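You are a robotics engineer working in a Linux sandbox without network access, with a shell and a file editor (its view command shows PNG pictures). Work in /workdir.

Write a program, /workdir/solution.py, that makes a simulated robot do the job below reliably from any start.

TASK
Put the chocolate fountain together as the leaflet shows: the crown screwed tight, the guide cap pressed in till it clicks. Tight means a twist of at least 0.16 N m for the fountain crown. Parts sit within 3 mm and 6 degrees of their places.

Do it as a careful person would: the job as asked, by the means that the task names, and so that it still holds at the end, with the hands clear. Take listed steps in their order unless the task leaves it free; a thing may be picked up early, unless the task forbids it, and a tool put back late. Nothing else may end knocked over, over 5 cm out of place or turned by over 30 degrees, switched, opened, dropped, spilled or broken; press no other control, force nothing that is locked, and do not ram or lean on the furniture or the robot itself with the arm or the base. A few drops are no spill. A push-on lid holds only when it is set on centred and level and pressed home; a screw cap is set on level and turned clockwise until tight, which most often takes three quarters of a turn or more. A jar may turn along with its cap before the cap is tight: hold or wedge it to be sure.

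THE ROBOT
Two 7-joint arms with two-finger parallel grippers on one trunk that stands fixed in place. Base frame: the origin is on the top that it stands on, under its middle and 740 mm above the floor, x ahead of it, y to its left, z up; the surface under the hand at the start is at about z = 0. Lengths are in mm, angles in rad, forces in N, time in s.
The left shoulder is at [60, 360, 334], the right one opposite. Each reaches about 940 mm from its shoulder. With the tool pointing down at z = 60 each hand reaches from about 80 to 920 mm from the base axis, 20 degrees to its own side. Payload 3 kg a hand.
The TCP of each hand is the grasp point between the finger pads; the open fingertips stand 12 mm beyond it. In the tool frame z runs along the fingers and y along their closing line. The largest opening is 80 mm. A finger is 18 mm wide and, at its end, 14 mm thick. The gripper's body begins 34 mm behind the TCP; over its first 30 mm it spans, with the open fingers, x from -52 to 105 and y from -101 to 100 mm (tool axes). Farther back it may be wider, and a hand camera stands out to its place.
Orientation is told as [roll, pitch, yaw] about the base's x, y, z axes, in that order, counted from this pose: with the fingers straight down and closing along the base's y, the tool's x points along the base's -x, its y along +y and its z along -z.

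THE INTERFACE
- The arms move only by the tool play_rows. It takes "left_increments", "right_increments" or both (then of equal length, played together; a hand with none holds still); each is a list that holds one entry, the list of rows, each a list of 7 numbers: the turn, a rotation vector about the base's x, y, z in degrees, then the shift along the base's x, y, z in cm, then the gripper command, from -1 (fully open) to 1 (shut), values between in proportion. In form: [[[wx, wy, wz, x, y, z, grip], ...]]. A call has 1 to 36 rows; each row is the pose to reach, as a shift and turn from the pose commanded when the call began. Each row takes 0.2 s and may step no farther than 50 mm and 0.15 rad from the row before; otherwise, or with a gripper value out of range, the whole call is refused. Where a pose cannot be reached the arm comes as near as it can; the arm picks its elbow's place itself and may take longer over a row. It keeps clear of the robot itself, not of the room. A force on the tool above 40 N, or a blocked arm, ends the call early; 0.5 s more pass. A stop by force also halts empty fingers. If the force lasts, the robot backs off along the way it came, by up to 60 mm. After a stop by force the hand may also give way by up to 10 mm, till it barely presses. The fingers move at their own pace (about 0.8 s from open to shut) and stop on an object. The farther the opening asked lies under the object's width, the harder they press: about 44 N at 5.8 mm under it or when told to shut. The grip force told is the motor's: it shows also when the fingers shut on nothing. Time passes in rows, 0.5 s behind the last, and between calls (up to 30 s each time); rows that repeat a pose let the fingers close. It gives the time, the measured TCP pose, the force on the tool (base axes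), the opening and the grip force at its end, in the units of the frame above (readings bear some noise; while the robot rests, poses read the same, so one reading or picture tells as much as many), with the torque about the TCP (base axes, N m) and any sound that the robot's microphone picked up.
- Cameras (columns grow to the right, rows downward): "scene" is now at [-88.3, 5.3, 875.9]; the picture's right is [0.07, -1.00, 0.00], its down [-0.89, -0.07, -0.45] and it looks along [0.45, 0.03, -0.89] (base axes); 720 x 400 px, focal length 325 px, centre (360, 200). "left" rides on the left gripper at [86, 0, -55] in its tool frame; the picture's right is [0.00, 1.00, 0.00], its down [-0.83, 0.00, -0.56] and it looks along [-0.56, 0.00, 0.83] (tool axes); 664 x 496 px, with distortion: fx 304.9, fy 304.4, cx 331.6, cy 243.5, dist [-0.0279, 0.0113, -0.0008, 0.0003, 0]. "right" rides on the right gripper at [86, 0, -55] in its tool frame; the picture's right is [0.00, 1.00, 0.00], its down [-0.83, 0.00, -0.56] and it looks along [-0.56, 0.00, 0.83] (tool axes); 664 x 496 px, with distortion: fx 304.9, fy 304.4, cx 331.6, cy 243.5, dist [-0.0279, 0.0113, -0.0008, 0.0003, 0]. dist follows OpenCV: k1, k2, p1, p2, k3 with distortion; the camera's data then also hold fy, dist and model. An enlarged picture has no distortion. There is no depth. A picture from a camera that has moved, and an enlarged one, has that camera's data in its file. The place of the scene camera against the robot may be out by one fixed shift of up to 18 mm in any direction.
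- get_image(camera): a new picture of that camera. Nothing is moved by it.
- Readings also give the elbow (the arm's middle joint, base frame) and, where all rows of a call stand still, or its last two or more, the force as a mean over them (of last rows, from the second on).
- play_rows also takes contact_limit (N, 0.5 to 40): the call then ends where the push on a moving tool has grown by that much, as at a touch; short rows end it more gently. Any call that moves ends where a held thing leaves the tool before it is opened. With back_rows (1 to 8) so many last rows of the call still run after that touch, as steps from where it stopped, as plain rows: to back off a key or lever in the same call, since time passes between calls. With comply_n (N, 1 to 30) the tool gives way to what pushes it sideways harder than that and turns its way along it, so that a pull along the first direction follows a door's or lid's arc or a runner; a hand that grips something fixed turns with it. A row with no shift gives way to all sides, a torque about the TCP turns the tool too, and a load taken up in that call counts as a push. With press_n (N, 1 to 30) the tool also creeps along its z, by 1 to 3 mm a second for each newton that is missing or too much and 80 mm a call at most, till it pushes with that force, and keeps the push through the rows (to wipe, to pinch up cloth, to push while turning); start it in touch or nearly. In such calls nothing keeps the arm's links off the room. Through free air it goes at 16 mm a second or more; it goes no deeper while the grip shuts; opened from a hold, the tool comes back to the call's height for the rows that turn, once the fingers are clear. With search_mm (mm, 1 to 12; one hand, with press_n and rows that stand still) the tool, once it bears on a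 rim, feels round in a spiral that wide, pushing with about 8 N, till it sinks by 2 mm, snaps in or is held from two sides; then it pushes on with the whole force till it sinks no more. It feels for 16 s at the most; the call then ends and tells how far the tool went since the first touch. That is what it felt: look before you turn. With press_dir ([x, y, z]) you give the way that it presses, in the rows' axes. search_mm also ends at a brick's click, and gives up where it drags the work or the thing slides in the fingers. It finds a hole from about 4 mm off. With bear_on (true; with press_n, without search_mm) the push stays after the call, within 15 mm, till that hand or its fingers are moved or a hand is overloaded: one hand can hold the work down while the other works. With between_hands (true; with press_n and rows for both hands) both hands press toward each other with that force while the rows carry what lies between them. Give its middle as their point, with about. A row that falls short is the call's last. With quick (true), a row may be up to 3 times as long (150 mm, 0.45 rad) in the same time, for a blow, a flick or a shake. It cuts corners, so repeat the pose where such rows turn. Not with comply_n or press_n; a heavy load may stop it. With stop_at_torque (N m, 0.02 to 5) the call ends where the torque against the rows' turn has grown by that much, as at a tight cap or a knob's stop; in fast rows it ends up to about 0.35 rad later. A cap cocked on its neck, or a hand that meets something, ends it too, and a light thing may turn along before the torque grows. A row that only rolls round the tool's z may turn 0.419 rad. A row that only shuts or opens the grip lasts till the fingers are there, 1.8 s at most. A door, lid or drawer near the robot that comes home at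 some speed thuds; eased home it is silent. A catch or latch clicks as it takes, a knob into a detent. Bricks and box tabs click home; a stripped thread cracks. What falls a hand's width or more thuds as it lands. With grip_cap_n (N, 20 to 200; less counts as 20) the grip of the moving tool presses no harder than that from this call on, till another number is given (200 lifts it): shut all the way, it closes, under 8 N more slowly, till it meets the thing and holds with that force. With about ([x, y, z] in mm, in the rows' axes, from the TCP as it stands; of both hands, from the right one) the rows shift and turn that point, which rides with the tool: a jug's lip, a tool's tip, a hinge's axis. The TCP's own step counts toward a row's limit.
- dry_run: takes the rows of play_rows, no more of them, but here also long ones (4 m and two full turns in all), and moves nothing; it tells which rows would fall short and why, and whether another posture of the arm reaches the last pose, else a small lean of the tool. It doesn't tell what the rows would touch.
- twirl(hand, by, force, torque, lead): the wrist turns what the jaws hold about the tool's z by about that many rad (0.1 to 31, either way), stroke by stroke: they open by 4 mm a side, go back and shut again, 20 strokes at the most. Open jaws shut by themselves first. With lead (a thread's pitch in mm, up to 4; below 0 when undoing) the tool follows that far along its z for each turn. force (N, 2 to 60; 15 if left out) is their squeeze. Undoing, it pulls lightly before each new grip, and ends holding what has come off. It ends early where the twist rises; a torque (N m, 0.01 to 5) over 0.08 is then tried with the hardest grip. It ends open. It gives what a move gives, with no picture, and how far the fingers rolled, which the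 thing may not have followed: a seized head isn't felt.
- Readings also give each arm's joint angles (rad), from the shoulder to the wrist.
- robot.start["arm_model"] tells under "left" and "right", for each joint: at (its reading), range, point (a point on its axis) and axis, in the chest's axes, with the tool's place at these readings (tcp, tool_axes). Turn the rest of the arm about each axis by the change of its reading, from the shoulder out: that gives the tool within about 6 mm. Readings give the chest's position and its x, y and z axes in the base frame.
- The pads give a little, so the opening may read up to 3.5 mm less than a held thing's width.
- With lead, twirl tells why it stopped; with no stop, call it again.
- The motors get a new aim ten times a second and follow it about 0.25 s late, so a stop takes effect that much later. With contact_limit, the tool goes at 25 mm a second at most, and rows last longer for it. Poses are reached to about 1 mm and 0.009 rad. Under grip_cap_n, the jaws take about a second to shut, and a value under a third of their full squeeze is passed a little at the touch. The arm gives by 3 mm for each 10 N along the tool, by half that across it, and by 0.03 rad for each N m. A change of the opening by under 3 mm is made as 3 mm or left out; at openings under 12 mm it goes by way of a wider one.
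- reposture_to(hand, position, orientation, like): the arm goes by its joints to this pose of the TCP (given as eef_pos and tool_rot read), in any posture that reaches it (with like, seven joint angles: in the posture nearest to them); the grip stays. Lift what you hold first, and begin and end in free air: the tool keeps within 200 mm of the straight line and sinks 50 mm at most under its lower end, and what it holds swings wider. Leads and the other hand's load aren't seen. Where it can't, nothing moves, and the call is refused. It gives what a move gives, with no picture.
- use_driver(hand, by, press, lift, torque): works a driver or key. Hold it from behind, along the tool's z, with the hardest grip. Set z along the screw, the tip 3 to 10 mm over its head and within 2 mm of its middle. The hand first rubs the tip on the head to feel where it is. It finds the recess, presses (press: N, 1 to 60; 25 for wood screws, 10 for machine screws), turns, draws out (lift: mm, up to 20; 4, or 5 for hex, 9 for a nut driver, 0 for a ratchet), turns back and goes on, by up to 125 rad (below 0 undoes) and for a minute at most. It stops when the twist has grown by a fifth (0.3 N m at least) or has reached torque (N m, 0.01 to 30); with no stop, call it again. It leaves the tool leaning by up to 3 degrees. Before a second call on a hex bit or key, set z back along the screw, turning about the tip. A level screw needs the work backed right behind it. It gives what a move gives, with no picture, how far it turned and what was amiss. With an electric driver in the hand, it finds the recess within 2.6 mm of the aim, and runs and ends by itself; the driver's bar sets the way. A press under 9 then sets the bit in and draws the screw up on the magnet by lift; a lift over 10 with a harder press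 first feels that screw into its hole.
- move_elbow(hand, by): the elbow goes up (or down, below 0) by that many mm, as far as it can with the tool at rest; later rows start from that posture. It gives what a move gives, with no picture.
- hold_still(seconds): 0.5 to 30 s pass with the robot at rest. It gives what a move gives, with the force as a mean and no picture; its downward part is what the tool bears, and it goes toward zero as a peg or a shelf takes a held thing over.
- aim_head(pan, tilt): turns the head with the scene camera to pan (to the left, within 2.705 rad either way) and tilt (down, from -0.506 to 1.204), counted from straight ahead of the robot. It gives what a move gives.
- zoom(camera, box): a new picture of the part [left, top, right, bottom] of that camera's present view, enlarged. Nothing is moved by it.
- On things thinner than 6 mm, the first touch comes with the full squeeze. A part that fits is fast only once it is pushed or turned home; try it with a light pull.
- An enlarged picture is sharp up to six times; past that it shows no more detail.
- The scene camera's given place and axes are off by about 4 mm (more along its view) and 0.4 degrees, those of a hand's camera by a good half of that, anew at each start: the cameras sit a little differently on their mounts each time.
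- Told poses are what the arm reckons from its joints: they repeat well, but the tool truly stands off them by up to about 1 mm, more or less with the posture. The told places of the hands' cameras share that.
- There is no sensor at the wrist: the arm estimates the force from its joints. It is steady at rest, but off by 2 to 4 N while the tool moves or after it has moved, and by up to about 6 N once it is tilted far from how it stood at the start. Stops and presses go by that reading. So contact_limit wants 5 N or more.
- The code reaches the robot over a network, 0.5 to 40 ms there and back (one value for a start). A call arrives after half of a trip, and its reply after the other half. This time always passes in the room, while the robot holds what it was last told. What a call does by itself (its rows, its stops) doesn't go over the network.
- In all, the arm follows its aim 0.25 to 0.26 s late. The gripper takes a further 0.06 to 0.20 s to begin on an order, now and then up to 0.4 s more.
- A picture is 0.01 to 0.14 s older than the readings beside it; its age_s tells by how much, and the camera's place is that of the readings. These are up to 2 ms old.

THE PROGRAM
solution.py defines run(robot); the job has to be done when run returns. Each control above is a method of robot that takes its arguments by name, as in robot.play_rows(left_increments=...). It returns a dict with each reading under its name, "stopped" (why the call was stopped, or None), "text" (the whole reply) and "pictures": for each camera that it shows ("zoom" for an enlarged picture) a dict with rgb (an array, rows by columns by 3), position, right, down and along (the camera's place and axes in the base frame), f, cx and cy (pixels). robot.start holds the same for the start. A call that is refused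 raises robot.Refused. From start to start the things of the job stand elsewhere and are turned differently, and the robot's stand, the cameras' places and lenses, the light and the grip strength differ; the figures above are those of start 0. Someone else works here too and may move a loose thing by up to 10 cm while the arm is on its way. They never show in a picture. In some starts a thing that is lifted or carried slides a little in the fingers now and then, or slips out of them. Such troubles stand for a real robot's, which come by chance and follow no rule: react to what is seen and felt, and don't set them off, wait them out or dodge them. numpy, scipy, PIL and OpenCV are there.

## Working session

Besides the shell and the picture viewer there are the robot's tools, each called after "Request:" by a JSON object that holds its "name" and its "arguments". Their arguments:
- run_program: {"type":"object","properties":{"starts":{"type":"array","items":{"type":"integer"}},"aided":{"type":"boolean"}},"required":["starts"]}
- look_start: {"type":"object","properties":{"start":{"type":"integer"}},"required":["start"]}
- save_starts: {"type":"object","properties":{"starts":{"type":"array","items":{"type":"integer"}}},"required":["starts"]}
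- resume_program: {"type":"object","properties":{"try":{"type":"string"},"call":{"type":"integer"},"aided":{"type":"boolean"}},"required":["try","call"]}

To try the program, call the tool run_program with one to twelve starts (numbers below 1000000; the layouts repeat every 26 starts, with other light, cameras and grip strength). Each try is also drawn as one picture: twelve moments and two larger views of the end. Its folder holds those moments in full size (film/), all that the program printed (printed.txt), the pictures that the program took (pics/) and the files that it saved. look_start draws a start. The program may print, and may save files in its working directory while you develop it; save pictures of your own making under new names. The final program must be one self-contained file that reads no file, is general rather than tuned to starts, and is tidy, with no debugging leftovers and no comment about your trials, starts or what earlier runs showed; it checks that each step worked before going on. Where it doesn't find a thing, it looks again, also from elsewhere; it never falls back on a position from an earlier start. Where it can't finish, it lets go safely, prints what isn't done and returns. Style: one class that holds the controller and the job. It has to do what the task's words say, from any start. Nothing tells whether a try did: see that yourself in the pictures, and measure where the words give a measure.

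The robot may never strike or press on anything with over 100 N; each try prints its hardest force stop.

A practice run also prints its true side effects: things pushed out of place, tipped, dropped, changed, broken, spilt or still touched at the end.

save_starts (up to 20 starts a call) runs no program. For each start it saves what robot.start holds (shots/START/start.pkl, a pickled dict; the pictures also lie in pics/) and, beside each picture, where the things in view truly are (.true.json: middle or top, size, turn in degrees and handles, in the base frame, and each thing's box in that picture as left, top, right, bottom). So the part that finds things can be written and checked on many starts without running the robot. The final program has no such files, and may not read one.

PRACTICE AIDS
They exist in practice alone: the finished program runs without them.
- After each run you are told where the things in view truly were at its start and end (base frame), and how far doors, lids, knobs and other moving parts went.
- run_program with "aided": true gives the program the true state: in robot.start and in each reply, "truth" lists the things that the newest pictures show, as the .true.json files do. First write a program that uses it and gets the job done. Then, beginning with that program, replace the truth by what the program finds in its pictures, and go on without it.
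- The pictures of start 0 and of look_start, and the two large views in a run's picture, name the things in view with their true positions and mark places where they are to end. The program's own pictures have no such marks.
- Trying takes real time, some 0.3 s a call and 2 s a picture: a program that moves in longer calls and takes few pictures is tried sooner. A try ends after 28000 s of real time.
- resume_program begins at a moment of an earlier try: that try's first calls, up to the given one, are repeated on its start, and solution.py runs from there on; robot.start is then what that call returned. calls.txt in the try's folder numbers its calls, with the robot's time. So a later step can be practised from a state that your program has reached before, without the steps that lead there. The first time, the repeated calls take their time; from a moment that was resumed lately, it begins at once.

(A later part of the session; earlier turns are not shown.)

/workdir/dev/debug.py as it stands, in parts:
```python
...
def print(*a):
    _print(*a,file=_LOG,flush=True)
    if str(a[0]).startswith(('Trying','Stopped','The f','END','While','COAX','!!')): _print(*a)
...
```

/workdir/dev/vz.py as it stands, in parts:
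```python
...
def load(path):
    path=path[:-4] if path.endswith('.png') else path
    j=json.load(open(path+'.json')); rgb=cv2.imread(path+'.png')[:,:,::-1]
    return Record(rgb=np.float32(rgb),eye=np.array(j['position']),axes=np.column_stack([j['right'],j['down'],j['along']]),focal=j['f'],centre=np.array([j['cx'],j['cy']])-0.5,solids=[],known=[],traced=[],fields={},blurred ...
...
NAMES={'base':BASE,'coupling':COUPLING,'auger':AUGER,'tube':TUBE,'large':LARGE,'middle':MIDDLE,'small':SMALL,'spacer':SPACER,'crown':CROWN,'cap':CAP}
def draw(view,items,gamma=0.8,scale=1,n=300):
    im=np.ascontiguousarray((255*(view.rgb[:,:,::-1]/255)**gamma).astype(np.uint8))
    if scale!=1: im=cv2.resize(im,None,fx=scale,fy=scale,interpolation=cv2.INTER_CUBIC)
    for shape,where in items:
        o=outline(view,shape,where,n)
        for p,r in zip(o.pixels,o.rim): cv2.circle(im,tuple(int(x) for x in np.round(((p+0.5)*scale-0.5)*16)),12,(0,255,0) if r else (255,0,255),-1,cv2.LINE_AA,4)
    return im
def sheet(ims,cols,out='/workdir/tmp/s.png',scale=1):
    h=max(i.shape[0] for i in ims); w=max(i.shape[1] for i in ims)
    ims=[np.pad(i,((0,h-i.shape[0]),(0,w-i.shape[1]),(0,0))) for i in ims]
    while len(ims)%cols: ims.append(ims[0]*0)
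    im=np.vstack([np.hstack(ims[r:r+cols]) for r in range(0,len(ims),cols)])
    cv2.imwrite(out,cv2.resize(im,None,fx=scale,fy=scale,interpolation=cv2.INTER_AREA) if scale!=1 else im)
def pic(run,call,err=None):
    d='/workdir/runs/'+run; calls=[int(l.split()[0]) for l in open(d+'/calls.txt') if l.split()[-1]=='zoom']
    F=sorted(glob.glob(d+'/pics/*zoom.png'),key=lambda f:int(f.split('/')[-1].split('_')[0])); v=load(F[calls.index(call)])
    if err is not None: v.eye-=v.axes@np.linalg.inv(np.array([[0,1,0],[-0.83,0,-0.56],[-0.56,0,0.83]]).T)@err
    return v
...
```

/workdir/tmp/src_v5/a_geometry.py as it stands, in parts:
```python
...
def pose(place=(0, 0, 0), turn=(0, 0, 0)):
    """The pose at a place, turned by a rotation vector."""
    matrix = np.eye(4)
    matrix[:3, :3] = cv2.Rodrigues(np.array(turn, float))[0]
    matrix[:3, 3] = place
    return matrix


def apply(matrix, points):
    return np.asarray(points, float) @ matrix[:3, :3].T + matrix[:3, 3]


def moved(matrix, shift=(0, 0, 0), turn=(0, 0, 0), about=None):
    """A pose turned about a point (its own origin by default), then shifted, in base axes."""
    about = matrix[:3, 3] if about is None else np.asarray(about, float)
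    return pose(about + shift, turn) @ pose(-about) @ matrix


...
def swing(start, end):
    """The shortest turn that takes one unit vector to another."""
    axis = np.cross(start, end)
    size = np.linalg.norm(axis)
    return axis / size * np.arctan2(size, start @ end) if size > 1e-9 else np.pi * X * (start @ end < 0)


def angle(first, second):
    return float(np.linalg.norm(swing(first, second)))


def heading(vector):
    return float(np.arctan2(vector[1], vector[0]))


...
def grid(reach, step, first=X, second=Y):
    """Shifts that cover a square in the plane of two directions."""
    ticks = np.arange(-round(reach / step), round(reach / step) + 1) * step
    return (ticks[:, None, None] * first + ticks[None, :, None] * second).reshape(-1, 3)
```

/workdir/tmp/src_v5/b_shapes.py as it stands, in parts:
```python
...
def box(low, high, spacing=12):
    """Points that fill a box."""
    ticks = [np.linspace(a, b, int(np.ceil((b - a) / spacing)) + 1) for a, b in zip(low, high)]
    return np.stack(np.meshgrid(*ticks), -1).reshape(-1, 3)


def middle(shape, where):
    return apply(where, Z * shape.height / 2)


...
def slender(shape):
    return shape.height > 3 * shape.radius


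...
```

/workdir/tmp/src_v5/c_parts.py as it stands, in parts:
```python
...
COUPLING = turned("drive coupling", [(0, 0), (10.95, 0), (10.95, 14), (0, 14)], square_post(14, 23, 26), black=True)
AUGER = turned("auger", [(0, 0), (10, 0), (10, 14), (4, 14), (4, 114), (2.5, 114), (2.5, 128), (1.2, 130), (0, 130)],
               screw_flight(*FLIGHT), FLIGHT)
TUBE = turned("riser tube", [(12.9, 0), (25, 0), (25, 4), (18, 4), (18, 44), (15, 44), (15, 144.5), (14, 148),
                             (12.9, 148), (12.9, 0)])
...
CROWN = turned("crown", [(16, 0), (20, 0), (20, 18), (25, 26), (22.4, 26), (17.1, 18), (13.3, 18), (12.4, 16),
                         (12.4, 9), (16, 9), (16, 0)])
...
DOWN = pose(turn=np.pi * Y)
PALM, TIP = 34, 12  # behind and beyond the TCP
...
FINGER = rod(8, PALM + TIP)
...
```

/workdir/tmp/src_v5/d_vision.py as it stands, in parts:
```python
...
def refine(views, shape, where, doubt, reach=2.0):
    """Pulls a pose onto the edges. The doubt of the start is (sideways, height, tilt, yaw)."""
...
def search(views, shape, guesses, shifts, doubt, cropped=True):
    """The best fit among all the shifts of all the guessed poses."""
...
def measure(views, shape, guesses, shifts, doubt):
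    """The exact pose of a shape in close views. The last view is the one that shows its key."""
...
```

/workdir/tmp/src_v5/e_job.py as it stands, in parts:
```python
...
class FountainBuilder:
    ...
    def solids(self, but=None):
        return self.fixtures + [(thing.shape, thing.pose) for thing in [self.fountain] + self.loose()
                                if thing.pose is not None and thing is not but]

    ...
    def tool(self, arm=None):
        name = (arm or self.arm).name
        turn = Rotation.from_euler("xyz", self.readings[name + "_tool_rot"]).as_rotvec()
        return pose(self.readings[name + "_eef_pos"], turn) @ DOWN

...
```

```bash
cd /workdir && export OMP_NUM_THREADS=1 && grep -c COAX runs/0[23]*/log.txt | grep -v ":0"; cat > tmp/tops.py <<'E'
exec(open('/workdir/dev/vz.py').read())
import re
def records(run):
    L=open('/workdir/runs/%s/log.txt'%run).read().split('\n'); errs={}; arm=None; out=[]
    for i,l in enumerate(L):
        if l.startswith('lens error'): errs[l.split()[2]]=np.array(l.split('[')[1][:-1].split(),float)
        if l.startswith('grasp'): arm=l.split()[1]
        if l.startswith('top'):
            m=re.match(r'top #(\d+) t\d+ base \[(.*?)\] tilt (\S+) yaw (\S+) m\[(.*?)\]',l)
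            h=next(x for x in L[i:] if x.startswith('hold'))
            mh=re.match(r'hold #(\d+) t\d+ (.*?) \[(.*?)\] tilt (\S+) yaw (\S+) m\[(.*?)\]',h)
            out.append(Record(run=run,call=int(m.group(1)),pose=pose(np.array(m.group(2).split(),float),Z*np.radians(float(m.group(4)))),tilt=float(m.group(3)),m=float(m.group(5)),
               name=mh.group(2),hcall=int(mh.group(1)),hpose=pose(np.array(mh.group(3).split(),float),Z*np.radians(float(mh.group(5)))),err=errs.get(arm),arm=arm,hm=float(mh.group(6))))
    return out
if __name__=='__main__':
  for run in sorted(glob.glob('/workdir/runs/03[45]_start*')):
    run=run.split('/')[-1]; s=''
    for r in records(run):
        if r.tilt>1: continue
        v=pic(run,r.call,r.err); held=NAMES[r.name.split()[0]]
        v.solids=[(held,r.hpose)]
        if r.name in('coupling','auger'): shape,seat=COUPLING,72
        else:
            shape,seat=AUGER,86
            if r.name!='tube': v.solids.append((TUBE,r.pose@pose(Z*60)))
            if r.name=='cap': v.solids.append((CROWN,r.pose@pose(Z*199)))
        at=r.pose@pose(Z*seat)
        f=refine([v],shape,at,(0.5,0.3,1e-3,0.1),0.8)
        f2=measure([v],shape,[at],grid(2,0.5),(1,0.3,1e-3,0.1))
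        s+=' %s %.2f/%.2f'%(r.name[:3],f.match,f2.match)
    print(run[4:],s,flush=True)
E
python3 tmp/tops.py
```

```text
runs/035_start107/log.txt:3
runs/035_start122/log.txt:2
start106  cou 0.38/0.38 aug 0.94/0.94 tub 0.92/0.92 lar 0.95/0.95 spa 0.51/0.91 mid 0.94/0.93 spa 0.51/0.91 sma 0.42/0.82 cro 0.50/0.92 cap 0.88/0.91
start110  cou 0.37/0.40 aug 0.93/0.93 tub 0.81/0.95 lar 0.89/0.91 spa 0.94/0.94 mid 0.83/0.86 spa 0.93/0.95 sma 0.87/0.87 cro 0.79/0.81 cap 0.89/0.89
start116  cou 0.28/0.31 aug 0.94/0.94 tub 0.95/0.95 lar 0.90/0.90 spa 0.97/0.97 mid 0.88/0.88 spa 0.97/0.96 sma 0.97/0.95 cro 0.38/0.89 cap 0.93/0.93
start118  cou 0.36/0.36 aug 0.95/0.95 tub 0.89/0.90 lar 0.96/0.96 spa 0.68/0.91 mid 0.61/0.89 spa 0.96/0.96 sma 0.77/0.93 cro 0.56/0.84 cap 0.90/0.95
start107  cou 0.50/0.50 aug 0.94/0.94 tub 0.93/0.94 tub 0.33/0.32 tub 0.32/0.33 tub 0.32/0.33 tub 0.33/0.36 lar 0.32/0.31 spa 0.31/0.34 mid 0.32/0.36 spa 0.33/0.43 sma 0.29/0.29 cro 0.27/0.31 cap 0.23/0.26
start119 
start121  cou 0.26/0.26 aug 0.92/0.92 tub 0.90/0.90 lar 0.83/0.89 spa 0.94/0.94 mid 0.95/0.95 spa 0.94/0.95 sma 0.93/0.95 cro 0.96/0.95 cap 0.96/0.95
start122  cou 0.30/0.30 aug 0.92/0.92 tub 0.87/0.92 lar 0.95/0.94 spa 0.81/0.81 mid 0.90/0.92 spa 0.95/0.96 sma 0.89/0.88 sma 0.88/0.88 sma 0.90/0.91 cro 0.88/0.88 cap 0.92/0.92
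start123  cou 0.41/0.43 aug 0.93/0.93 tub 0.88/0.93 lar 0.79/0.93 spa 0.72/0.95 mid 0.85/0.95 spa 0.65/0.84 sma 0.66/0.91 cro 0.77/0.96 cap 0.80/0.92
start124  cou 0.46/0.50 aug 0.93/0.93 tub 0.94/0.94 lar 0.92/0.91 spa 0.92/0.93 mid 0.93/0.90 spa 0.92/0.94 sma 0.92/0.92 cro 0.94/0.94 cap 0.93/0.91
start125  cou 0.33/0.34 aug 0.92/0.92 tub 0.91/0.90 lar 0.93/0.93 spa 0.95/0.93 mid 0.93/0.94 spa 0.95/0.95 sma 0.95/0.95 cro 0.95/0.95 cap 0.89/0.89
start130  cou 0.37/0.38 aug 0.95/0.95 tub 0.95/0.95 lar 0.94/0.94 spa 0.89/0.90 mid 0.94/0.94 spa 0.89/0.91 sma 0.95/0.93 cro 0.92/0.90 cap 0.93/0.93
```

```bash
cd /workdir && export OMP_NUM_THREADS=1 && cat > tmp/h1.py <<'E'
__name__='x'
exec(open('/workdir/tmp/tops.py').read())
ims=[]
for run,call in (('035_start107',79),('034_start118',168),('035_start122',174),('035_start119',29),('035_start107',58),('035_start107',57)):
    r=[r for r in records(run) if r.hcall in (call,call+1)][0]
    v=pic(run,call,r.err); ims.append(draw(v,[(NAMES[r.name.split()[0]],r.hpose)]))
sheet(ims,3,scale=0.75)
E
python3 tmp/h1.py; grep -h "^seat" runs/03[45]*/log.txt | grep -o "m\[[0-9.]*" | sort | uniq -c | head -5
```

```text
      1 m[0.62
      2 m[0.74
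      2 m[0.76
      1 m[0.79
      3 m[0.80
```

View /workdir/tmp/s.png

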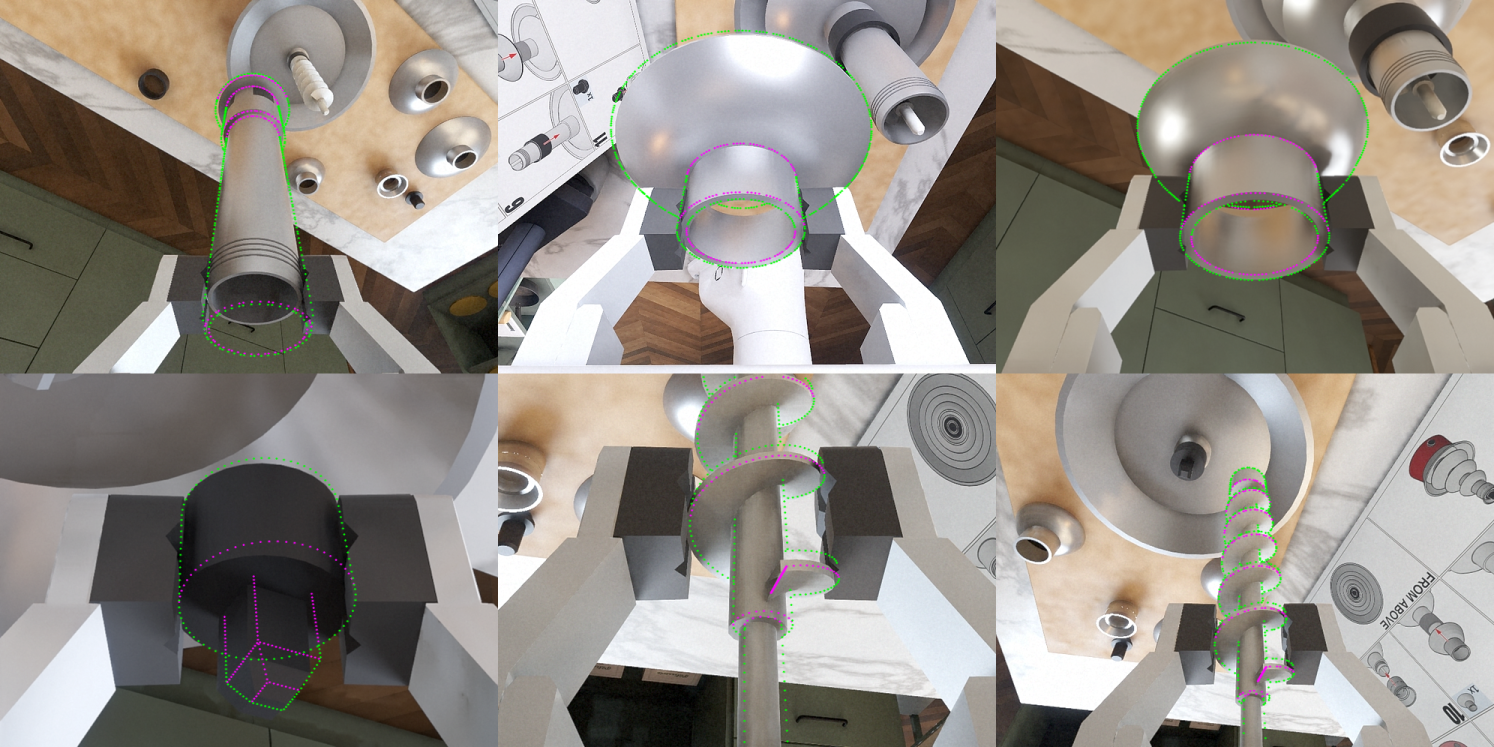

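```bash
cd /workdir && export OMP_NUM_THREADS=1 && cat runs/035_start107/pics/000_right.json; echo; head -5 runs/035_start107/calls.txt; cat > tmp/holds.py <<'E'
__n=__name__; __name__='x'
exec(open('/workdir/tmp/tops.py').read()); __name__=__n
def holds(run):
    L=open('/workdir/runs/%s/log.txt'%run).read().split('\n'); errs={}; arm=None; out=[]
    for i,l in enumerate(L):
        if l.startswith('lens error'): errs[l.split()[2]]=np.array(l.split('[')[1][:-1].split(),float)
        if l.startswith('grasp'): arm=l.split()[1]
        if l.startswith('hold') and 'in hand' in L[i+1]:
            mh=re.match(r'hold #(\d+) t\d+ (.*?) \[(.*?)\] tilt (\S+) yaw (\S+) m\[(.*?)\]',l)
            m=re.search(r'in hand \[(.*?)\] was \[(.*?)\] axis \[(.*?)\] gap (\S+)',L[i+1]); a,b,ax=[np.array(x.split(),float) for x in m.groups()[:3]]
            shape=NAMES[mh.group(2).split()[0]]; call=int(mh.group(1))
            views=[pic(run,c,errs.get(arm)) for c in ([call-1,call] if shape is AUGER else [call])]
            j=json.load(open('/workdir/runs/%s/pics/000_%s.json'%(run,arm))); mount=DOWN[:3,:3].T@np.column_stack([j['right'],j['down'],j['along']])
            # zoom axes are turned towards the box; recover the tool from the logged hold instead
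            place=np.array(mh.group(3).split(),float); tool=np.eye(4); tool[:3,:3]=views[0].axes@mount.T; tool[:3,3]=place-tool[:3,:3]@a
            ax=np.radians(ax); axis=tool[:3,:3]@np.array([*ax,-np.sqrt(1-ax@ax)]); yaw=np.radians(float(mh.group(5)))
            where=pose(place,swing(Z,axis))@pose(turn=Z*yaw); gap=float(m.group(4))
            for v in views: v.solids=[(FINGER,tool@pose((0,side*(gap/2+8),-PALM))) for side in (-1,1)]
            e=re.search(r'ERR \[(.*?)\] tilt (\S+)',l)
            out.append(Record(run=run,call=call,shape=shape,views=views,tool=tool,where=where,m=float(mh.group(6)),was=b,err=np.array(e.group(1).split(),float) if e else None,tilt=float(mh.group(4)),cam=apply(np.linalg.inv(tool),views[0].eye)))
    return out
if __name__=='__main__':
    for r in holds('035_start107')+holds('034_start118'):
        f=refine(r.views,r.shape,r.where,(1,1,0.015,0.1),0.6)
        print(r.call,r.shape.name,r.cam.round(1),'tilt %.1f %.1f'%(r.tilt,np.degrees(angle(r.where[:3,2],Z))),r.m,'%.2f'%f.match,(f.pose-r.where)[:3,3].round(1))
E
python3 tmp/holds.py
```

```text
{"position": [439.2, -146.1, 436.1], "right": [-0.0001, 1.0, 0.0006], "down": [0.8268, -0.0002, 0.5625], "along": [0.5625, 0.0005, -0.8268], "f": 304.9, "cx": 331.6, "cy": 243.5, "fy": 304.4, "dist": [-0.0279, 0.0113, -0.0008, 0.0003, 0], "model": "radial", "age_s": 0.042}
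1 3.4 s play_rows
2 7.6 s play_rows
3 8.6 s aim_head
4 8.7 s get_image
5 8.7 s zoom
36 drive coupling [ 82.1  -2.  -48.7] tilt 0.5 0.6 0.89 0.89 [ 0. -0.  0.]
58 auger [ 82.7  -2.  -48.8] tilt 0.8 0.7 0.9 0.90 [-0.  0.  0.]
79 riser tube [ 82.4  -2.2 -48.8] tilt 2.1 2.2 0.61 0.62 [-0. -0.  0.]
103 riser tube [ 82.   -2.  -48.5] tilt 9.5 9.5 0.46 0.47 [ 0.1  0.1 -0.1]
115 riser tube [ 81.7  -1.8 -48.7] tilt 2.6 2.7 0.6 0.61 [ 0.1  0.1 -0.3]
125 riser tube [ 82.2  -1.7 -48.6] tilt 3.5 3.5 0.84 0.84 [ 0.   0.1 -0.1]
143 large tier [ 82.1  -2.1 -48.8] tilt 0.4 0.5 0.86 0.86 [0. 0. 0.]
180 spacer [ 81.8  -2.  -48.3] tilt 0.2 0.2 0.93 0.93 [0.  0.  0.1]
200 middle tier [ 81.8  -1.8 -48.8] tilt 0.2 0.2 0.86 0.86 [-0.  0.  0.]
219 spacer [ 82.2  -1.9 -48.7] tilt 0.4 0.4 0.95 0.95 [-0.   0.   0.1]
239 small tier [ 82.   -1.8 -48.7] tilt 0.2 0.2 0.83 0.84 [-0.   0.1  0.1]
275 crown [ 81.8  -2.  -48.6] tilt 0.3 0.3 0.92 0.92 [-0.  0.  0.]
352 guide cap [ 85.7   0.7 -53.9] tilt 0.5 0.5 0.94 0.94 [-0. -0.  0.]
38 drive coupling [ 87.7  -1.9 -55. ] tilt 0.1 0.2 0.91 0.91 [-0.  0.  0.]
58 drive coupling [ 88.   -1.9 -54.8] tilt 0.1 0.1 0.85 0.85 [ 0. -0.  0.]
87 auger [ 83.8   2.9 -54.8] tilt 0.4 0.3 0.92 0.93 [ 0.   0.1 -0.1]
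108 riser tube [ 84.6   2.9 -55. ] tilt 0.7 0.8 0.85 0.95 [-0.1  0.   0.5]
128 large tier [ 84.7   2.9 -55. ] tilt 0.3 0.1 0.95 0.96 [-0. -0. -0.]
148 spacer [ 86.5   2.8 -55.1] tilt 0.2 0.3 0.95 0.95 [-0. -0.  0.]
168 middle tier [ 86.3   3.3 -54.9] tilt 2.3 2.5 0.64 0.67 [ 0.  -0.3 -0.2]
212 spacer [ 86.    3.3 -55.3] tilt 0.1 0.3 0.95 0.95 [ 0.  -0.   0.1]
232 small tier [ 86.3   3.1 -55.1] tilt 0.7 0.5 0.84 0.84 [0. 0. 0.]
270 crown [ 84.    2.7 -55.3] tilt 0.2 0.1 0.92 0.92 [ 0. -0. -0.]
337 guide cap [ 86.7   2.9 -54.9] tilt 1.6 1.7 0.91 0.90 [0.1 0.1 0.1]
```

```bash
cd /workdir && export OMP_NUM_THREADS=1 && cat > tmp/h2.py <<'E'
__name__='x'
exec(open('/workdir/tmp/holds.py').read())
import pickle
def old(views,shape,where,tool):
    across,closing,along=tool[:3,:3].T
    fit = measure(views, shape, [where], grid(2, 1, across, along), (1, 1, 0.015, 0.1))
    if fit.match < 0.8:
        guesses = [moved(where, turn=closing * tip, about=tool[:3, 3]) for tip in np.linspace(-0.2, 0.2, 13)]
        slid = measure(views, shape, guesses, grid(9, 1, across, along), (1, 1, 0.03, 0.1))
        fit = slid if slid.match > fit.match + 0.05 else fit
    return fit
def new(views,shape,where,tool,span=0.2,n=13):
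    across,closing,along=tool[:3,:3].T
    fit = measure(views, shape, [where], grid(2, 1, across, along), (1, 1, 0.015, 0.1))
    guesses = [moved(where, turn=closing * tip, about=tool[:3, 3]) for tip in np.linspace(-span, span, n)]
    slid = measure(views, shape, guesses, grid(6+shape.height/7, 1, across, along), (1, 1, 0.03, 0.1))
    return (slid if slid.match > fit.match + 0.04 else fit),fit,slid
R=[r for r in holds('035_start107')+holds('034_start118') if r.m<0.7]
ims=[]
for r in R:
    was=moved(r.where,turn=swing(r.where[:3,2],-r.tool[:3,2])); was[:3,3]=apply(r.tool,(0,-0.3,r.was[2] if r.shape is not TUBE else 128))
    t=time.time(); f,a,b=new(r.views,r.shape,was,r.tool,0.5,31)
    for g in (a,b): print(r.call,r.shape.name,'%.2f'%g.match,apply(np.linalg.inv(r.tool),g.pose[:3,3]).round(1),'err',(middle(r.shape,g.pose)-middle(r.shape,r.where)+r.err).round(1),'tilt %.1f'%np.degrees(angle(g.pose[:3,2],Z)),'%.1fs'%(time.time()-t))
    ims+=[draw(r.views[0],[(r.shape,g.pose)]) for g in (a,b)]
sheet(ims[1:6:2]+ims[6:],3,scale=0.75)
E
python3 tmp/h2.py
```

```text
79 riser tube 0.55 [  0.7   0.4 130.4] err [ 0.5 -0.2 17.1] tilt 0.6 0.7s
79 riser tube 0.94 [  0.5   0.6 147.8] err [ 0.5  0.  -0.2] tilt 0.6 0.7s
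103 riser tube 0.33 [ -2.2  -0.3 128.8] err [-16.  -13.1  14. ] tilt 2.0 0.6s
103 riser tube 0.85 [-48.   -0.  137.8] err [-0.1 -0.9  1.1] tilt 22.8 0.6s
115 riser tube 0.41 [ 1.000e-01 -4.000e-01  1.291e+02] err [-8.1 -6.8 20.3] tilt 7.3 0.7s
115 riser tube 0.94 [-29.   -0.3 146.6] err [ 0.5 -0.  -0.4] tilt 5.0 0.7s
168 middle tier 0.86 [ 1.1  1.4 35.1] err [ 1.8 -1.7  1.5] tilt 0.3 0.6s
168 middle tier 0.57 [ 1.7  0.8 36.2] err [ 1.3 -1.4  0.4] tilt 2.9 0.6s
```

View /workdir/tmp/s.png

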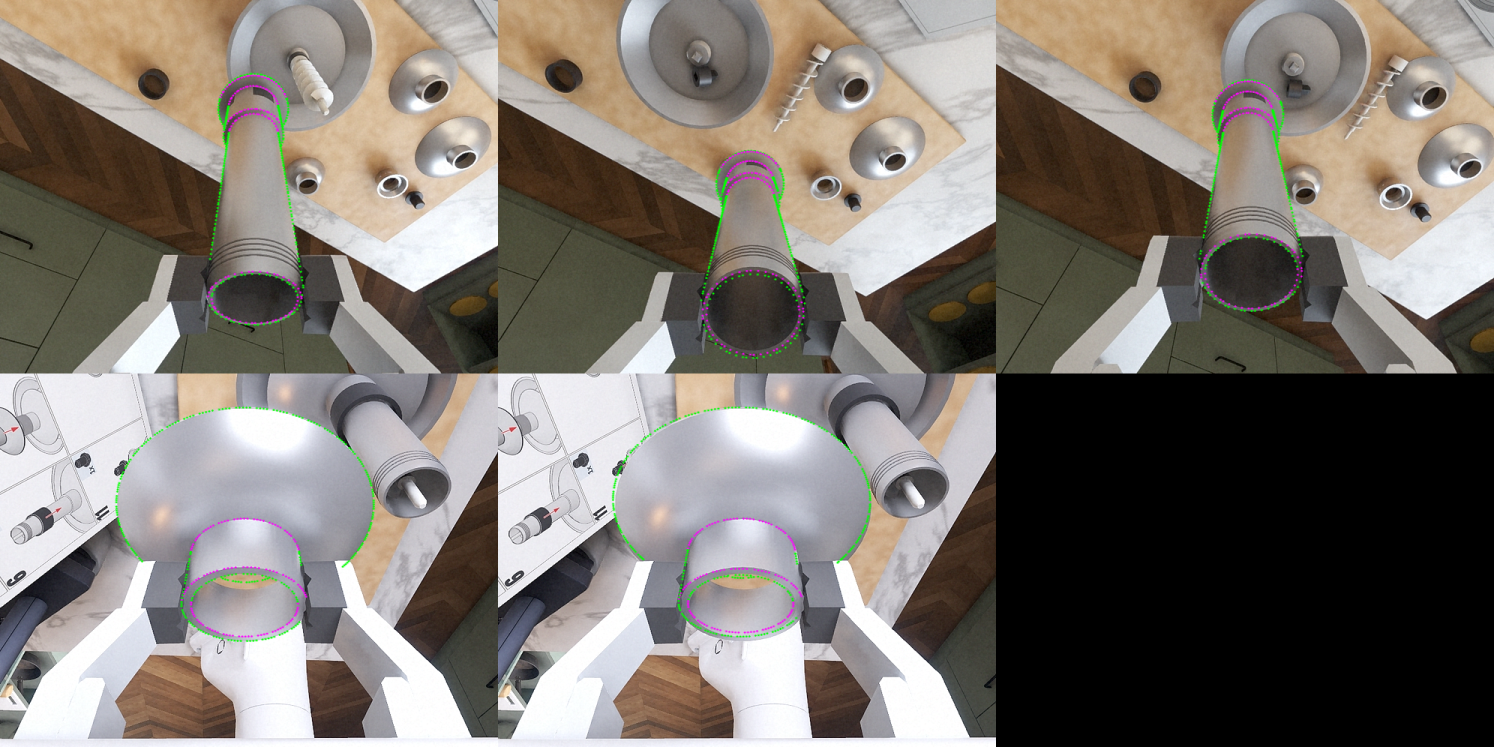

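```bash
cd /workdir && export OMP_NUM_THREADS=1 && cat > tmp/h3.py <<'E'
__name__='x'
exec(open('/workdir/tmp/holds.py').read())
def new(views,shape,where,tool):
    across,closing,along=tool[:3,:3].T
    fit = measure(views, shape, [where], box(-2*np.ones(3),2*np.ones(3),1), (1, 1, 0.015, 0.1))
    guesses = [moved(where, side*closing, closing * tip, tool[:3, 3]) for tip in np.linspace(-0.3, 0.3, 21) for side in (-1.2,0,1.2)]
    slid = measure(views, shape, guesses, grid(6+shape.height/7, 1, across, along), (1, 1, 0.03, 0.1))
    return (slid if slid.match > fit.match + 0.04 else fit),fit,slid
rng=np.random.default_rng(int(sys.argv[1]))
runs=sorted(x.split('/')[-1] for x in glob.glob('/workdir/runs/03[45]_start*'))[int(sys.argv[1])::2]
out=[];T=[]
for run in runs:
  for r in holds(run):
    if r.m<0.7: continue
    for k in range(4 if slender(r.shape) else 2):
        s=0 if k==0 else rng.uniform(0.05,0.2)*r.shape.height if k<3 else 17.1
        tip=0 if k==0 else rng.normal()*0.05
        g=moved(r.where,s*r.where[:3,2]); g=moved(g,r.tool[:3,1]*rng.uniform(-1.5,1.5)+r.tool[:3,0]*rng.uniform(-1,1),r.tool[:3,1]*tip,r.tool[:3,3])
        t=time.time(); f,a,b=new(r.views,r.shape,g,r.tool); T.append(time.time()-t)
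        d=apply(np.linalg.inv(r.where),f.pose[:3,3]); tl=np.degrees(angle(f.pose[:3,2],r.where[:3,2])); yaw=np.degrees(heading(f.pose[:3,0]@r.where[:3,:3]))*r.shape.keyed
        out.append((np.hypot(*d[:2]),abs(d[2]),tl,abs(yaw),f.match))
        if np.hypot(*d[:2])>0.7 or abs(d[2])>1 or tl>1.2 or abs(yaw)>2.5 or f.match<0.72: print(run[4:],r.call,r.shape.name,'s %.1f tip %.2f'%(s,tip),'ref %.2f near %.2f slid %.2f'%(r.m,a.match,b.match),d.round(1),'tilt %.1f yaw %.1f'%(tl,yaw),flush=True)
out=np.array(out); print(len(out),np.percentile(out,[50,95,100],axis=0).round(2),out[:,4].min(),np.mean(T))
E
(python3 tmp/h3.py 0 > tmp/h3_0.txt 2>&1 &) ; python3 tmp/h3.py 1 > tmp/h3_1.txt 2>&1; sleep 20; cat tmp/h3_0.txt tmp/h3_1.txt
```

```text
start107 58 auger s 16.0 tip 0.03 ref 0.90 near 0.76 slid 0.86 [-0.  -0.  -0.7] tilt 0.1 yaw -15.0
start107 125 riser tube s 24.0 tip 0.05 ref 0.84 near 0.57 slid 0.81 [-0.6 -0.   2.4] tilt 0.5 yaw -0.0
start107 125 riser tube s 17.1 tip -0.01 ref 0.84 near 0.52 slid 0.77 [ 0.   0.2 -2.5] tilt 1.2 yaw 0.0
start123 51 auger s 20.7 tip -0.01 ref 0.87 near 0.74 slid 0.71 [ 0.1  0.1 17.8] tilt 0.1 yaw 19.2
start123 51 auger s 17.1 tip -0.01 ref 0.87 near 0.64 slid 0.80 [ 0.3 -0.5  1.8] tilt 0.1 yaw 35.3
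start123 70 riser tube s 17.1 tip 0.01 ref 0.88 near 0.46 slid 0.70 [ 0.6 -0.  -2.3] tilt 0.7 yaw -0.0
start123 94 riser tube s 12.9 tip -0.05 ref 0.96 near 0.60 slid 0.83 [ 0.1 -0.4 -1.7] tilt 0.4 yaw -0.0
start123 195 small tier s 4.0 tip 0.04 ref 0.79 near 0.84 slid 0.80 [ 0.4 -0.7  0.3] tilt 0.3 yaw 0.0
start123 303 guide cap s 4.7 tip -0.04 ref 0.90 near 0.88 slid 0.91 [ 0.2 -0.   0.2] tilt 1.2 yaw -0.0
152 [[ 0.05  0.04  0.11  0.    0.9 ]
 [ 0.34  0.83  0.46  0.41  0.95]
 [ 0.76 17.78  1.25 35.34  0.98]] 0.7032831734436774 1.2299958718450446
start118 58 drive coupling s 1.3 tip 0.05 ref 0.85 near 0.84 slid 0.85 [-0.   0.  -0.3] tilt 1.4 yaw 0.3
start119 29 drive coupling s 0.0 tip 0.00 ref 0.71 near 0.71 slid 0.71 [-0.  0. -0.] tilt 0.1 yaw 0.0
start119 29 drive coupling s 2.0 tip 0.04 ref 0.71 near 0.71 slid 0.71 [-0.  0. -0.] tilt 0.3 yaw -0.0
start122 78 riser tube s 14.9 tip -0.05 ref 0.83 near 0.64 slid 0.84 [ 0.1  0.2 -1. ] tilt 0.7 yaw -0.0
start122 315 guide cap s 2.6 tip -0.05 ref 0.88 near 0.86 slid 0.88 [ 0.2 -0.   0.1] tilt 1.3 yaw -0.0
start124 112 riser tube s 22.1 tip 0.03 ref 0.86 near 0.60 slid 0.77 [ 1.8  0.1 -1.5] tilt 1.1 yaw 0.0
start124 112 riser tube s 17.1 tip -0.00 ref 0.86 near 0.52 slid 0.71 [ 2.5  0.3 -3.2] tilt 1.6 yaw 0.0
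start130 73 riser tube s 17.1 tip 0.00 ref 0.88 near 0.63 slid 0.82 [ 0.4  0.2 -1.8] tilt 0.6 yaw 0.0
158 [[0.05 0.03 0.12 0.   0.9 ]
 [0.25 0.89 0.74 0.29 0.97]
 [2.56 3.19 1.62 2.24 0.99]] 0.7103724094198383 1.239678892908217
```

```bash
cd /workdir && export OMP_NUM_THREADS=1 && python3 - <<'E'
s=open('tmp/h3.py').read()
a=s.index('def new'); b=s.index('rng=')
s=s[:a]+'''def new(views,shape,where,tool):
    across,closing,along=tool[:3,:3].T
    fit = measure(views, shape, [where], box(-2*np.ones(3),2*np.ones(3),1), (1, 1, 0.015, 0.1))
    for sway, reach in ((np.clip(20 / shape.height, 0.15, 0.3), 6 + shape.height / 7), (0.04, 4)):
        guesses = [moved(where, side*closing, closing * tip, tool[:3, 3]) for tip in np.linspace(-sway, sway, 21) for side in (-1.2,0,1.2)]
        where = search(views[:1], shape, guesses, grid(reach, 1, across, along), (1, 1, 0.03, 0.01)).pose
    slid = measure(views, shape, [where], grid(1,1), (1, 1, 0.03, 0.1))
    return (slid if slid.match > fit.match + 0.03 else fit),fit,slid
'''+s[b:]
open('tmp/h4.py','w').write(s)
E
(python3 tmp/h4.py 0 > tmp/h3_0.txt 2>&1 &) ; python3 tmp/h4.py 1 > tmp/h3_1.txt 2>&1; sleep 20; cat tmp/h3_0.txt tmp/h3_1.txt
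```

```text
start123 195 small tier s 4.0 tip 0.04 ref 0.79 near 0.84 slid 0.80 [ 0.4 -0.7  0.3] tilt 0.3 yaw 0.0
start123 303 guide cap s 4.7 tip -0.04 ref 0.90 near 0.88 slid 0.91 [ 0.2 -0.   0.2] tilt 1.2 yaw -0.0
152 [[0.04 0.03 0.11 0.   0.91]
 [0.16 0.12 0.28 0.2  0.96]
 [0.76 0.76 1.2  1.02 0.98]] 0.7776204362908855 2.045962542295456
start118 58 drive coupling s 1.3 tip 0.05 ref 0.85 near 0.84 slid 0.85 [-0.   0.  -0.3] tilt 1.4 yaw 0.3
start119 29 drive coupling s 0.0 tip 0.00 ref 0.71 near 0.71 slid 0.71 [-0.  0. -0.] tilt 0.1 yaw 0.0
start119 29 drive coupling s 2.0 tip 0.04 ref 0.71 near 0.71 slid 0.71 [-0.  0. -0.] tilt 0.3 yaw -0.0
start119 72 riser tube s 0.0 tip 0.00 ref 0.83 near 0.79 slid 0.93 [-0.1 -0.2  1. ] tilt 0.5 yaw -0.0
start119 72 riser tube s 17.2 tip 0.07 ref 0.83 near 0.56 slid 0.93 [-0.1 -0.2  1. ] tilt 0.5 yaw -0.0
start119 72 riser tube s 14.1 tip 0.14 ref 0.83 near 0.36 slid 0.93 [-0.1 -0.2  1. ] tilt 0.5 yaw -0.0
start119 72 riser tube s 17.1 tip -0.04 ref 0.83 near 0.57 slid 0.93 [-0.1 -0.2  1. ] tilt 0.5 yaw -0.0
start122 315 guide cap s 2.6 tip -0.05 ref 0.88 near 0.86 slid 0.88 [ 0.2 -0.   0.1] tilt 1.3 yaw -0.0
start124 112 riser tube s 8.5 tip 0.04 ref 0.86 near 0.71 slid 0.86 [-0.4 -0.1  1. ] tilt 0.2 yaw 0.0
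start124 112 riser tube s 22.1 tip 0.03 ref 0.86 near 0.60 slid 0.86 [-0.4 -0.1  1. ] tilt 0.2 yaw 0.0
start124 112 riser tube s 17.1 tip -0.00 ref 0.86 near 0.52 slid 0.86 [-0.4 -0.1  1. ] tilt 0.2 yaw 0.0
158 [[0.05 0.03 0.12 0.   0.9 ]
 [0.22 0.65 0.7  0.15 0.97]
 [0.43 1.01 1.37 1.2  0.99]] 0.7103724094198383 2.0377318798741206
```

```bash
cd /workdir && export OMP_NUM_THREADS=1 && cat dev/sub.py && grep -h "^seat" runs/03[45]*/log.txt | grep "m\[0.[67]" | cut -c1-120; cat dev/mock.py | head -120; cat dev/x6.py
```

```text
def sub(name, old, new, count=1):
    path={'a':'src/a_geometry.py','b':'src/b_shapes.py','c':'src/c_parts.py','d':'src/d_vision.py','e':'src/e_job.py'}.get(name,name)
    path='/workdir/'+path
    s=open(path).read(); assert s.count(old)>=1,(path,old); open(path,'w').write(s.replace(old,new,count))
seat 4.0 #244 t411 small tier [502.5 -28.4 179.0] tilt 0.3 yaw -25.3 m[0.76]  ERR [-0.4 -0.5 -0.5] tilt 0.0
seat -0.5 #194 t362 small tier [506.9 -8.4 174.5] tilt 0.4 yaw 17.9 m[0.76]  ERR [1.0 0.5 0.0] tilt 0.0
seat 1.9 #204 t378 small tier [630.0 121.4 176.9] tilt 0.4 yaw 4.1 m[0.79]  ERR [0.0 -0.5 -0.6] tilt 0.0
seat 2.0 #231 t404 small tier [494.5 -30.8 177.0] tilt 0.3 yaw -24.0 m[0.74]  ERR [-0.4 -0.8 -0.5] tilt 0.0
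seat -0.3 #248 t434 small tier [495.0 -31.3 174.7] tilt 0.3 yaw -24.0 m[0.74]  ERR [-0.1 -0.3 0.2] tilt 0.0
seat 0.4 #202 t360 small tier [440.1 -30.5 175.6] tilt 1.3 yaw -15.6 m[0.62]  ERR [0.2 -0.2 -1.9] tilt 1.0
# kinematic stand-in: checks row limits, reach, clearance, sim time on all layouts.  usage: mock.py [fall] layouts
import pickle,sys,json,glob,time
exec(''.join(open(f'/workdir/src/{n}.py').read() for n in ('a_geometry','b_shapes','c_parts','d_vision','e_job')))
FALL='fall' in sys.argv; MOVE='move' in sys.argv; FAILS=[]
def truth(s):
    T={}
    for f in glob.glob(f'/workdir/shots/{s%26}/pics/*.true.json'):
        for t in json.load(open(f))['things']: T[(t['name'],tuple(t['centre']))]=t
    return list(T.values())
class Fake:
    class Refused(Exception): pass
    def __init__(s,n): s.start=pickle.load(open(f'/workdir/shots/{n}/start.pkl','rb')); s.t=0; s.worst=(99,''); s.strain=(0,''); s.calls=0; s.dry=0; s.chk=0
    def dry_run(s,**k):
        s.dry+=1; assert len(list(k.values())[0][0])<=36; return {'text':'every row is in reach'}
    def play_rows(s,contact_limit=None,press_n=None,stop_at_torque=None,**k):
        c0=time.process_time()
        b=s.b; (key,(rows,)),=k.items(); h=b.arm.name; assert key.startswith(h) and len(rows)<=36; rows=rows[:1] if stop_at_torque else rows
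        T0=last=b.tool(); s.calls+=1; s.t+=0.5+0.2*len(rows)
        for r in rows:
            T=moved(T0,np.array(r[3:6])*10,np.radians(r[:3])); w=turn_between(last,T); d=np.linalg.norm((T-last)[:3,3])
            assert d<=50 and (np.linalg.norm(w)<=0.15 or (d<1e-6 and np.linalg.norm(w)<0.419)),(d,w)
            st=strain(b.arm,T); s.strain=max(s.strain,(round(st,1),b.parts[0].shape.name if b.parts else '',h,tuple(T[:3,3].round())))
            if b.fountain.pose is not None and b.parts and np.linalg.norm((T-b.fountain.pose)[:2,3])>35:
                body=np.vstack([HAND,skeleton(b.held.shape,b.hold)]) if b.held and skeleton(b.held.shape,T@b.hold)[:,2].min()>25 and not contact_limit and d>12 else HAND
                s.worst=min(s.worst,(round(b.room(b.arm,T,b.gap(),getattr(b,'target',b.parts[0]),body)),b.parts[0].shape.name,h,tuple(T[:3,3].round())))
            last=T
        if press_n and len(rows)==5 and not getattr(b,'spinning',0): last=moved(last,-3*b.fountain.pose[:3,2])
        if press_n and len(rows)>10 and b.parts[0].shape is CROWN: last=moved(last,-min(1.56,max(0,b.height_of(last)-237))*b.fountain.pose[:3,2])
        gap=(1-rows[-1][6])*40
        if gap==0 and b.parts: gap=(b.held or getattr(b,'target',b.parts[0])).width
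        R=Rotation.from_matrix(last[:3,:3]@DOWN[:3,:3].T).as_euler('xyz'); s.chk+=time.process_time()-c0
        return {'stopped':None,'text':'heard: snap',h+'_eef_pos':last[:3,3],h+'_tool_rot':R,h+'_finger_gap':gap,h+'_force':[0,0,0]}
class Mock(FountainBuilder):
    def survey(s):
        for s.arm in s.arms: s.park()
        T=truth(s.n); B=[t for t in T if 'board' in t['name']][0]; s.board=pose((*B['centre'][:2],12),Z*np.radians(B['yaw']))
        L=[t for t in T if 'leaflet' in t['name']]
        s.fixtures=[(LEAFLET,pose((*L[0]['centre'][:2],0),Z*np.radians(L[0]['yaw'])) if L else s.board@pose((0,280,-12)))]
        for th in [s.fountain]+s.parts:
            t=[t for t in T if th.shape.name in t['name'] and t['size'][0]<200][0]; T.remove(t)
            u=apply(np.linalg.inv(s.board),t['centre']); out=s.board[:3,:3]@(X*np.sign(u[0]) if abs(u[0])-390>abs(u[1])-150 else Y*np.sign(u[1]))
            P=pose(t['centre'],np.cross(Z,out)*np.radians(t['tilt']))@pose(-Z*th.shape.height/2,Z*np.radians(t['yaw']))
            if t['tilt']<2: P[2,3]=12
            th.pose,th.seen=P,True
        if FALL: s.fixtures.append((PEG,s.parts[1].pose))
    def install(s,part):
        if MOVE and not hasattr(part,'fell') and part.shape is not AUGER:
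            part.fell=True; sh=part.shape
            for _ in range(500):
                p=part.pose[:3,3]+round_about_z(rng.uniform(0,7,1))[0][0]*rng.uniform(50,100)
                ring=s.grounded(p+sh.radius*round_about_z(np.arange(8)*0.785)[0])[:,2]
                if s.from_things(p[None]*(1,1,0),part)[0]>sh.radius+8 and ring.min()==ring.max() and s.from_trunk(p[None])[0]>sh.radius+20: part.pose=pose(s.grounded(p[None])[0]); break
        if FALL and not hasattr(part,'fell'):
            part.fell=True; sh=part.shape; inpan=rng.random()<0.3 and len(s.parts)>5
            for _ in range(200):
                p=s.fountain.pose[:3,3]+round_about_z(rng.uniform(0,7,1))[0][0]*(rng.uniform(30,45) if inpan else rng.uniform(90,250))
                if inpan or s.from_things(p[None],part)[0]>bulk(sh)+3 and s.grounded(p[None])[0,2]>0: break
            G=fallen(sh,s.grounded(p[None]),s.fountain if inpan else None); want={'drive coupling':(80,),'spacer':(90,),'crown':(80,180),'guide cap':(105,180)}.get(sh.name,(92,) if slender(sh) else (105,) if not inpan else (30,))
            G=[g for g in G if min(abs(np.degrees(angle(g[:3,2],Z))-w) for w in want)<1]
            part.pose=G[rng.integers(len(G))]; s.log.append('\n   %s%s T%.0f:'%(sh.name,' PAN'*inpan,np.degrees(angle(part.pose[:3,2],Z))))
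        try: FountainBuilder.install(s,part)
        except RuntimeError as e:
            if not (FALL or MOVE): raise
            s.log.append(part.shape.name)
            s.log.append('FAILED '+str(e)[:12]+' at %s r%.0f free %.0f'%(middle(part.shape,part.pose).round(),np.linalg.norm((middle(part.shape,part.pose)-s.fountain.pose[:3,3])[:2]),s.from_things(middle(part.shape,part.pose)[None],part)[0])); FAILS.append(pickle.dumps((s.n,[p.pose for p in s.parts],s.fountain.pose))); s.held=None; s.back_off()
    def look(s,*a,**k): s.pics+=1
    def take_stock(s,*a): pass
    def inspect(s,t,*a,**k): s.pics+=1; t.exact=True; return 1
    def examine(s,t,g,e):
        s.turn_to(g[:3,3]); p=middle(t.shape,g)
        for roll in (0.9,-0.9): s.travel(s.viewpoint(p,p[2]+bulk(t.shape)+70,0,roll),80)
        return True
    def inspect_hold(s): s.pics+=1; return True
    def inspect_top(s): s.pics+=1; return True
    def calibrate(s):
        FountainBuilder.calibrate(s); s.arm.lens_error=np.zeros(3)
    def close_ups(s,part,where,slack): s.pics+=1; s.ret=where if part.shape is not CROWN or s.cr else moved(where,6*Z); s.cr|=part.shape is CROWN; return s
    def take(s,part):
        s.target=part; FountainBuilder.take(s,part); s.log.append('WAY'*(part is not s.parts[0])+s.arm.name[0].upper()+'*'*int(abs(s.hold[1,2])>0.1)+('%.0f'%(10*angle(s.hold[:3,2],-Z)) if angle(s.hold[:3,2],-Z)>0.1 else '')+('!%.0f'%r if (r:=s.room(s.arm,moved(s.tool(),-40*Z),part.width+18))<14 else ''))
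    def set_aside(s):
        p=s.held; FountainBuilder.set_aside(s); tilt=angle(p.pose[:3,2],Z); s.log.append('>'+str(p.pose[:2,3].round().astype(int))+('t%.1f'%tilt if tilt>0.05 else ''))
        if tilt<0.8: p.pose=pose((*p.pose[:2,3],12))
        else:
            G=fallen(p.shape,s.grounded(middle(p.shape,p.pose)[None])); G=[g for g in G if 1.3<angle(g[:3,2],Z)<1.9]; p.pose=min(G,key=lambda g:angle(g[:3,2],p.pose[:3,2]))
def measure(b,*a): return Record(pose=b.ret,match=1)
for n in [int(a) for a in sys.argv[1:] if a.isdigit()]:
    rng=np.random.default_rng(n); N=n; n%=26; c0=time.process_time()
    f=Fake(n); b=Mock(f); f.b=b; b.n=n; b.pics=0; b.log=[]; b.cr=False; b.width=0
    import io,contextlib; o=io.StringIO()
    with contextlib.redirect_stdout(o): b.run()
    print(N,'t%.0f cpu%.0f dry%d'%(f.t,time.process_time()-c0-f.chk,f.dry),' '.join(b.log),'| room',*f.worst[:3],[int(x) for x in f.worst[3]],'| strain',*f.strain[:3],[int(x) for x in f.strain[3]],'' if 'together' in o.getvalue() and 'again' not in o.getvalue() else o.getvalue()[:300],flush=True)

# scratch: the whole job, with some parts let go of in mid-carry
class Drops(FountainBuilder):
    P=0.3; SEED=0
    def aim(s,part,above):
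        if not hasattr(s,'rng'): s.rng=np.random.default_rng(s.SEED+int(abs(s.robot.start['left_eef_pos'][0])*10))
        if not hasattr(part,'tested'): part.tested=True; s.inject=s.rng.random()<s.P
        FountainBuilder.aim(s,part,above)
    def move(s,way,step=45):
        if not (getattr(s,'inject',0) and s.held): return FountainBuilder.move(s,way,step)
        s.inject=False; poses=[s.tool()]
        for g in way:
            last=poses[-1]; sh,tu=(g-last)[:3,3],turn_between(last,g); n=1+int(max(np.linalg.norm(sh)/45,np.linalg.norm(tu)/0.14))
            poses+=[moved(last,sh*x,tu*x) for x in np.arange(1,n+1)/n]
        poses=poses[:35]; at=int(s.rng.uniform(0.25,0.95)*len(poses)); o=poses[0]; poses=(poses+poses[-1:]*2)[:at+4]
        rows=[[*np.degrees(turn_between(o,w)),*(w-o)[:3,3]/10,1 if i<at else -1] for i,w in enumerate(poses[1:37])]
        s.call('play_rows',**{s.arm.name+'_increments':[np.array(rows).tolist()]}); s.arm.opening=80
        print('!! DROP #%d'%s.n,s.held.shape.name,'row %d'%at,'from',_f(poses[at+1][:3,3],0),'base',_f(s.fountain.pose[:2,3],0))
        s.lose_part()
def run(robot): Drops(robot).run()
```

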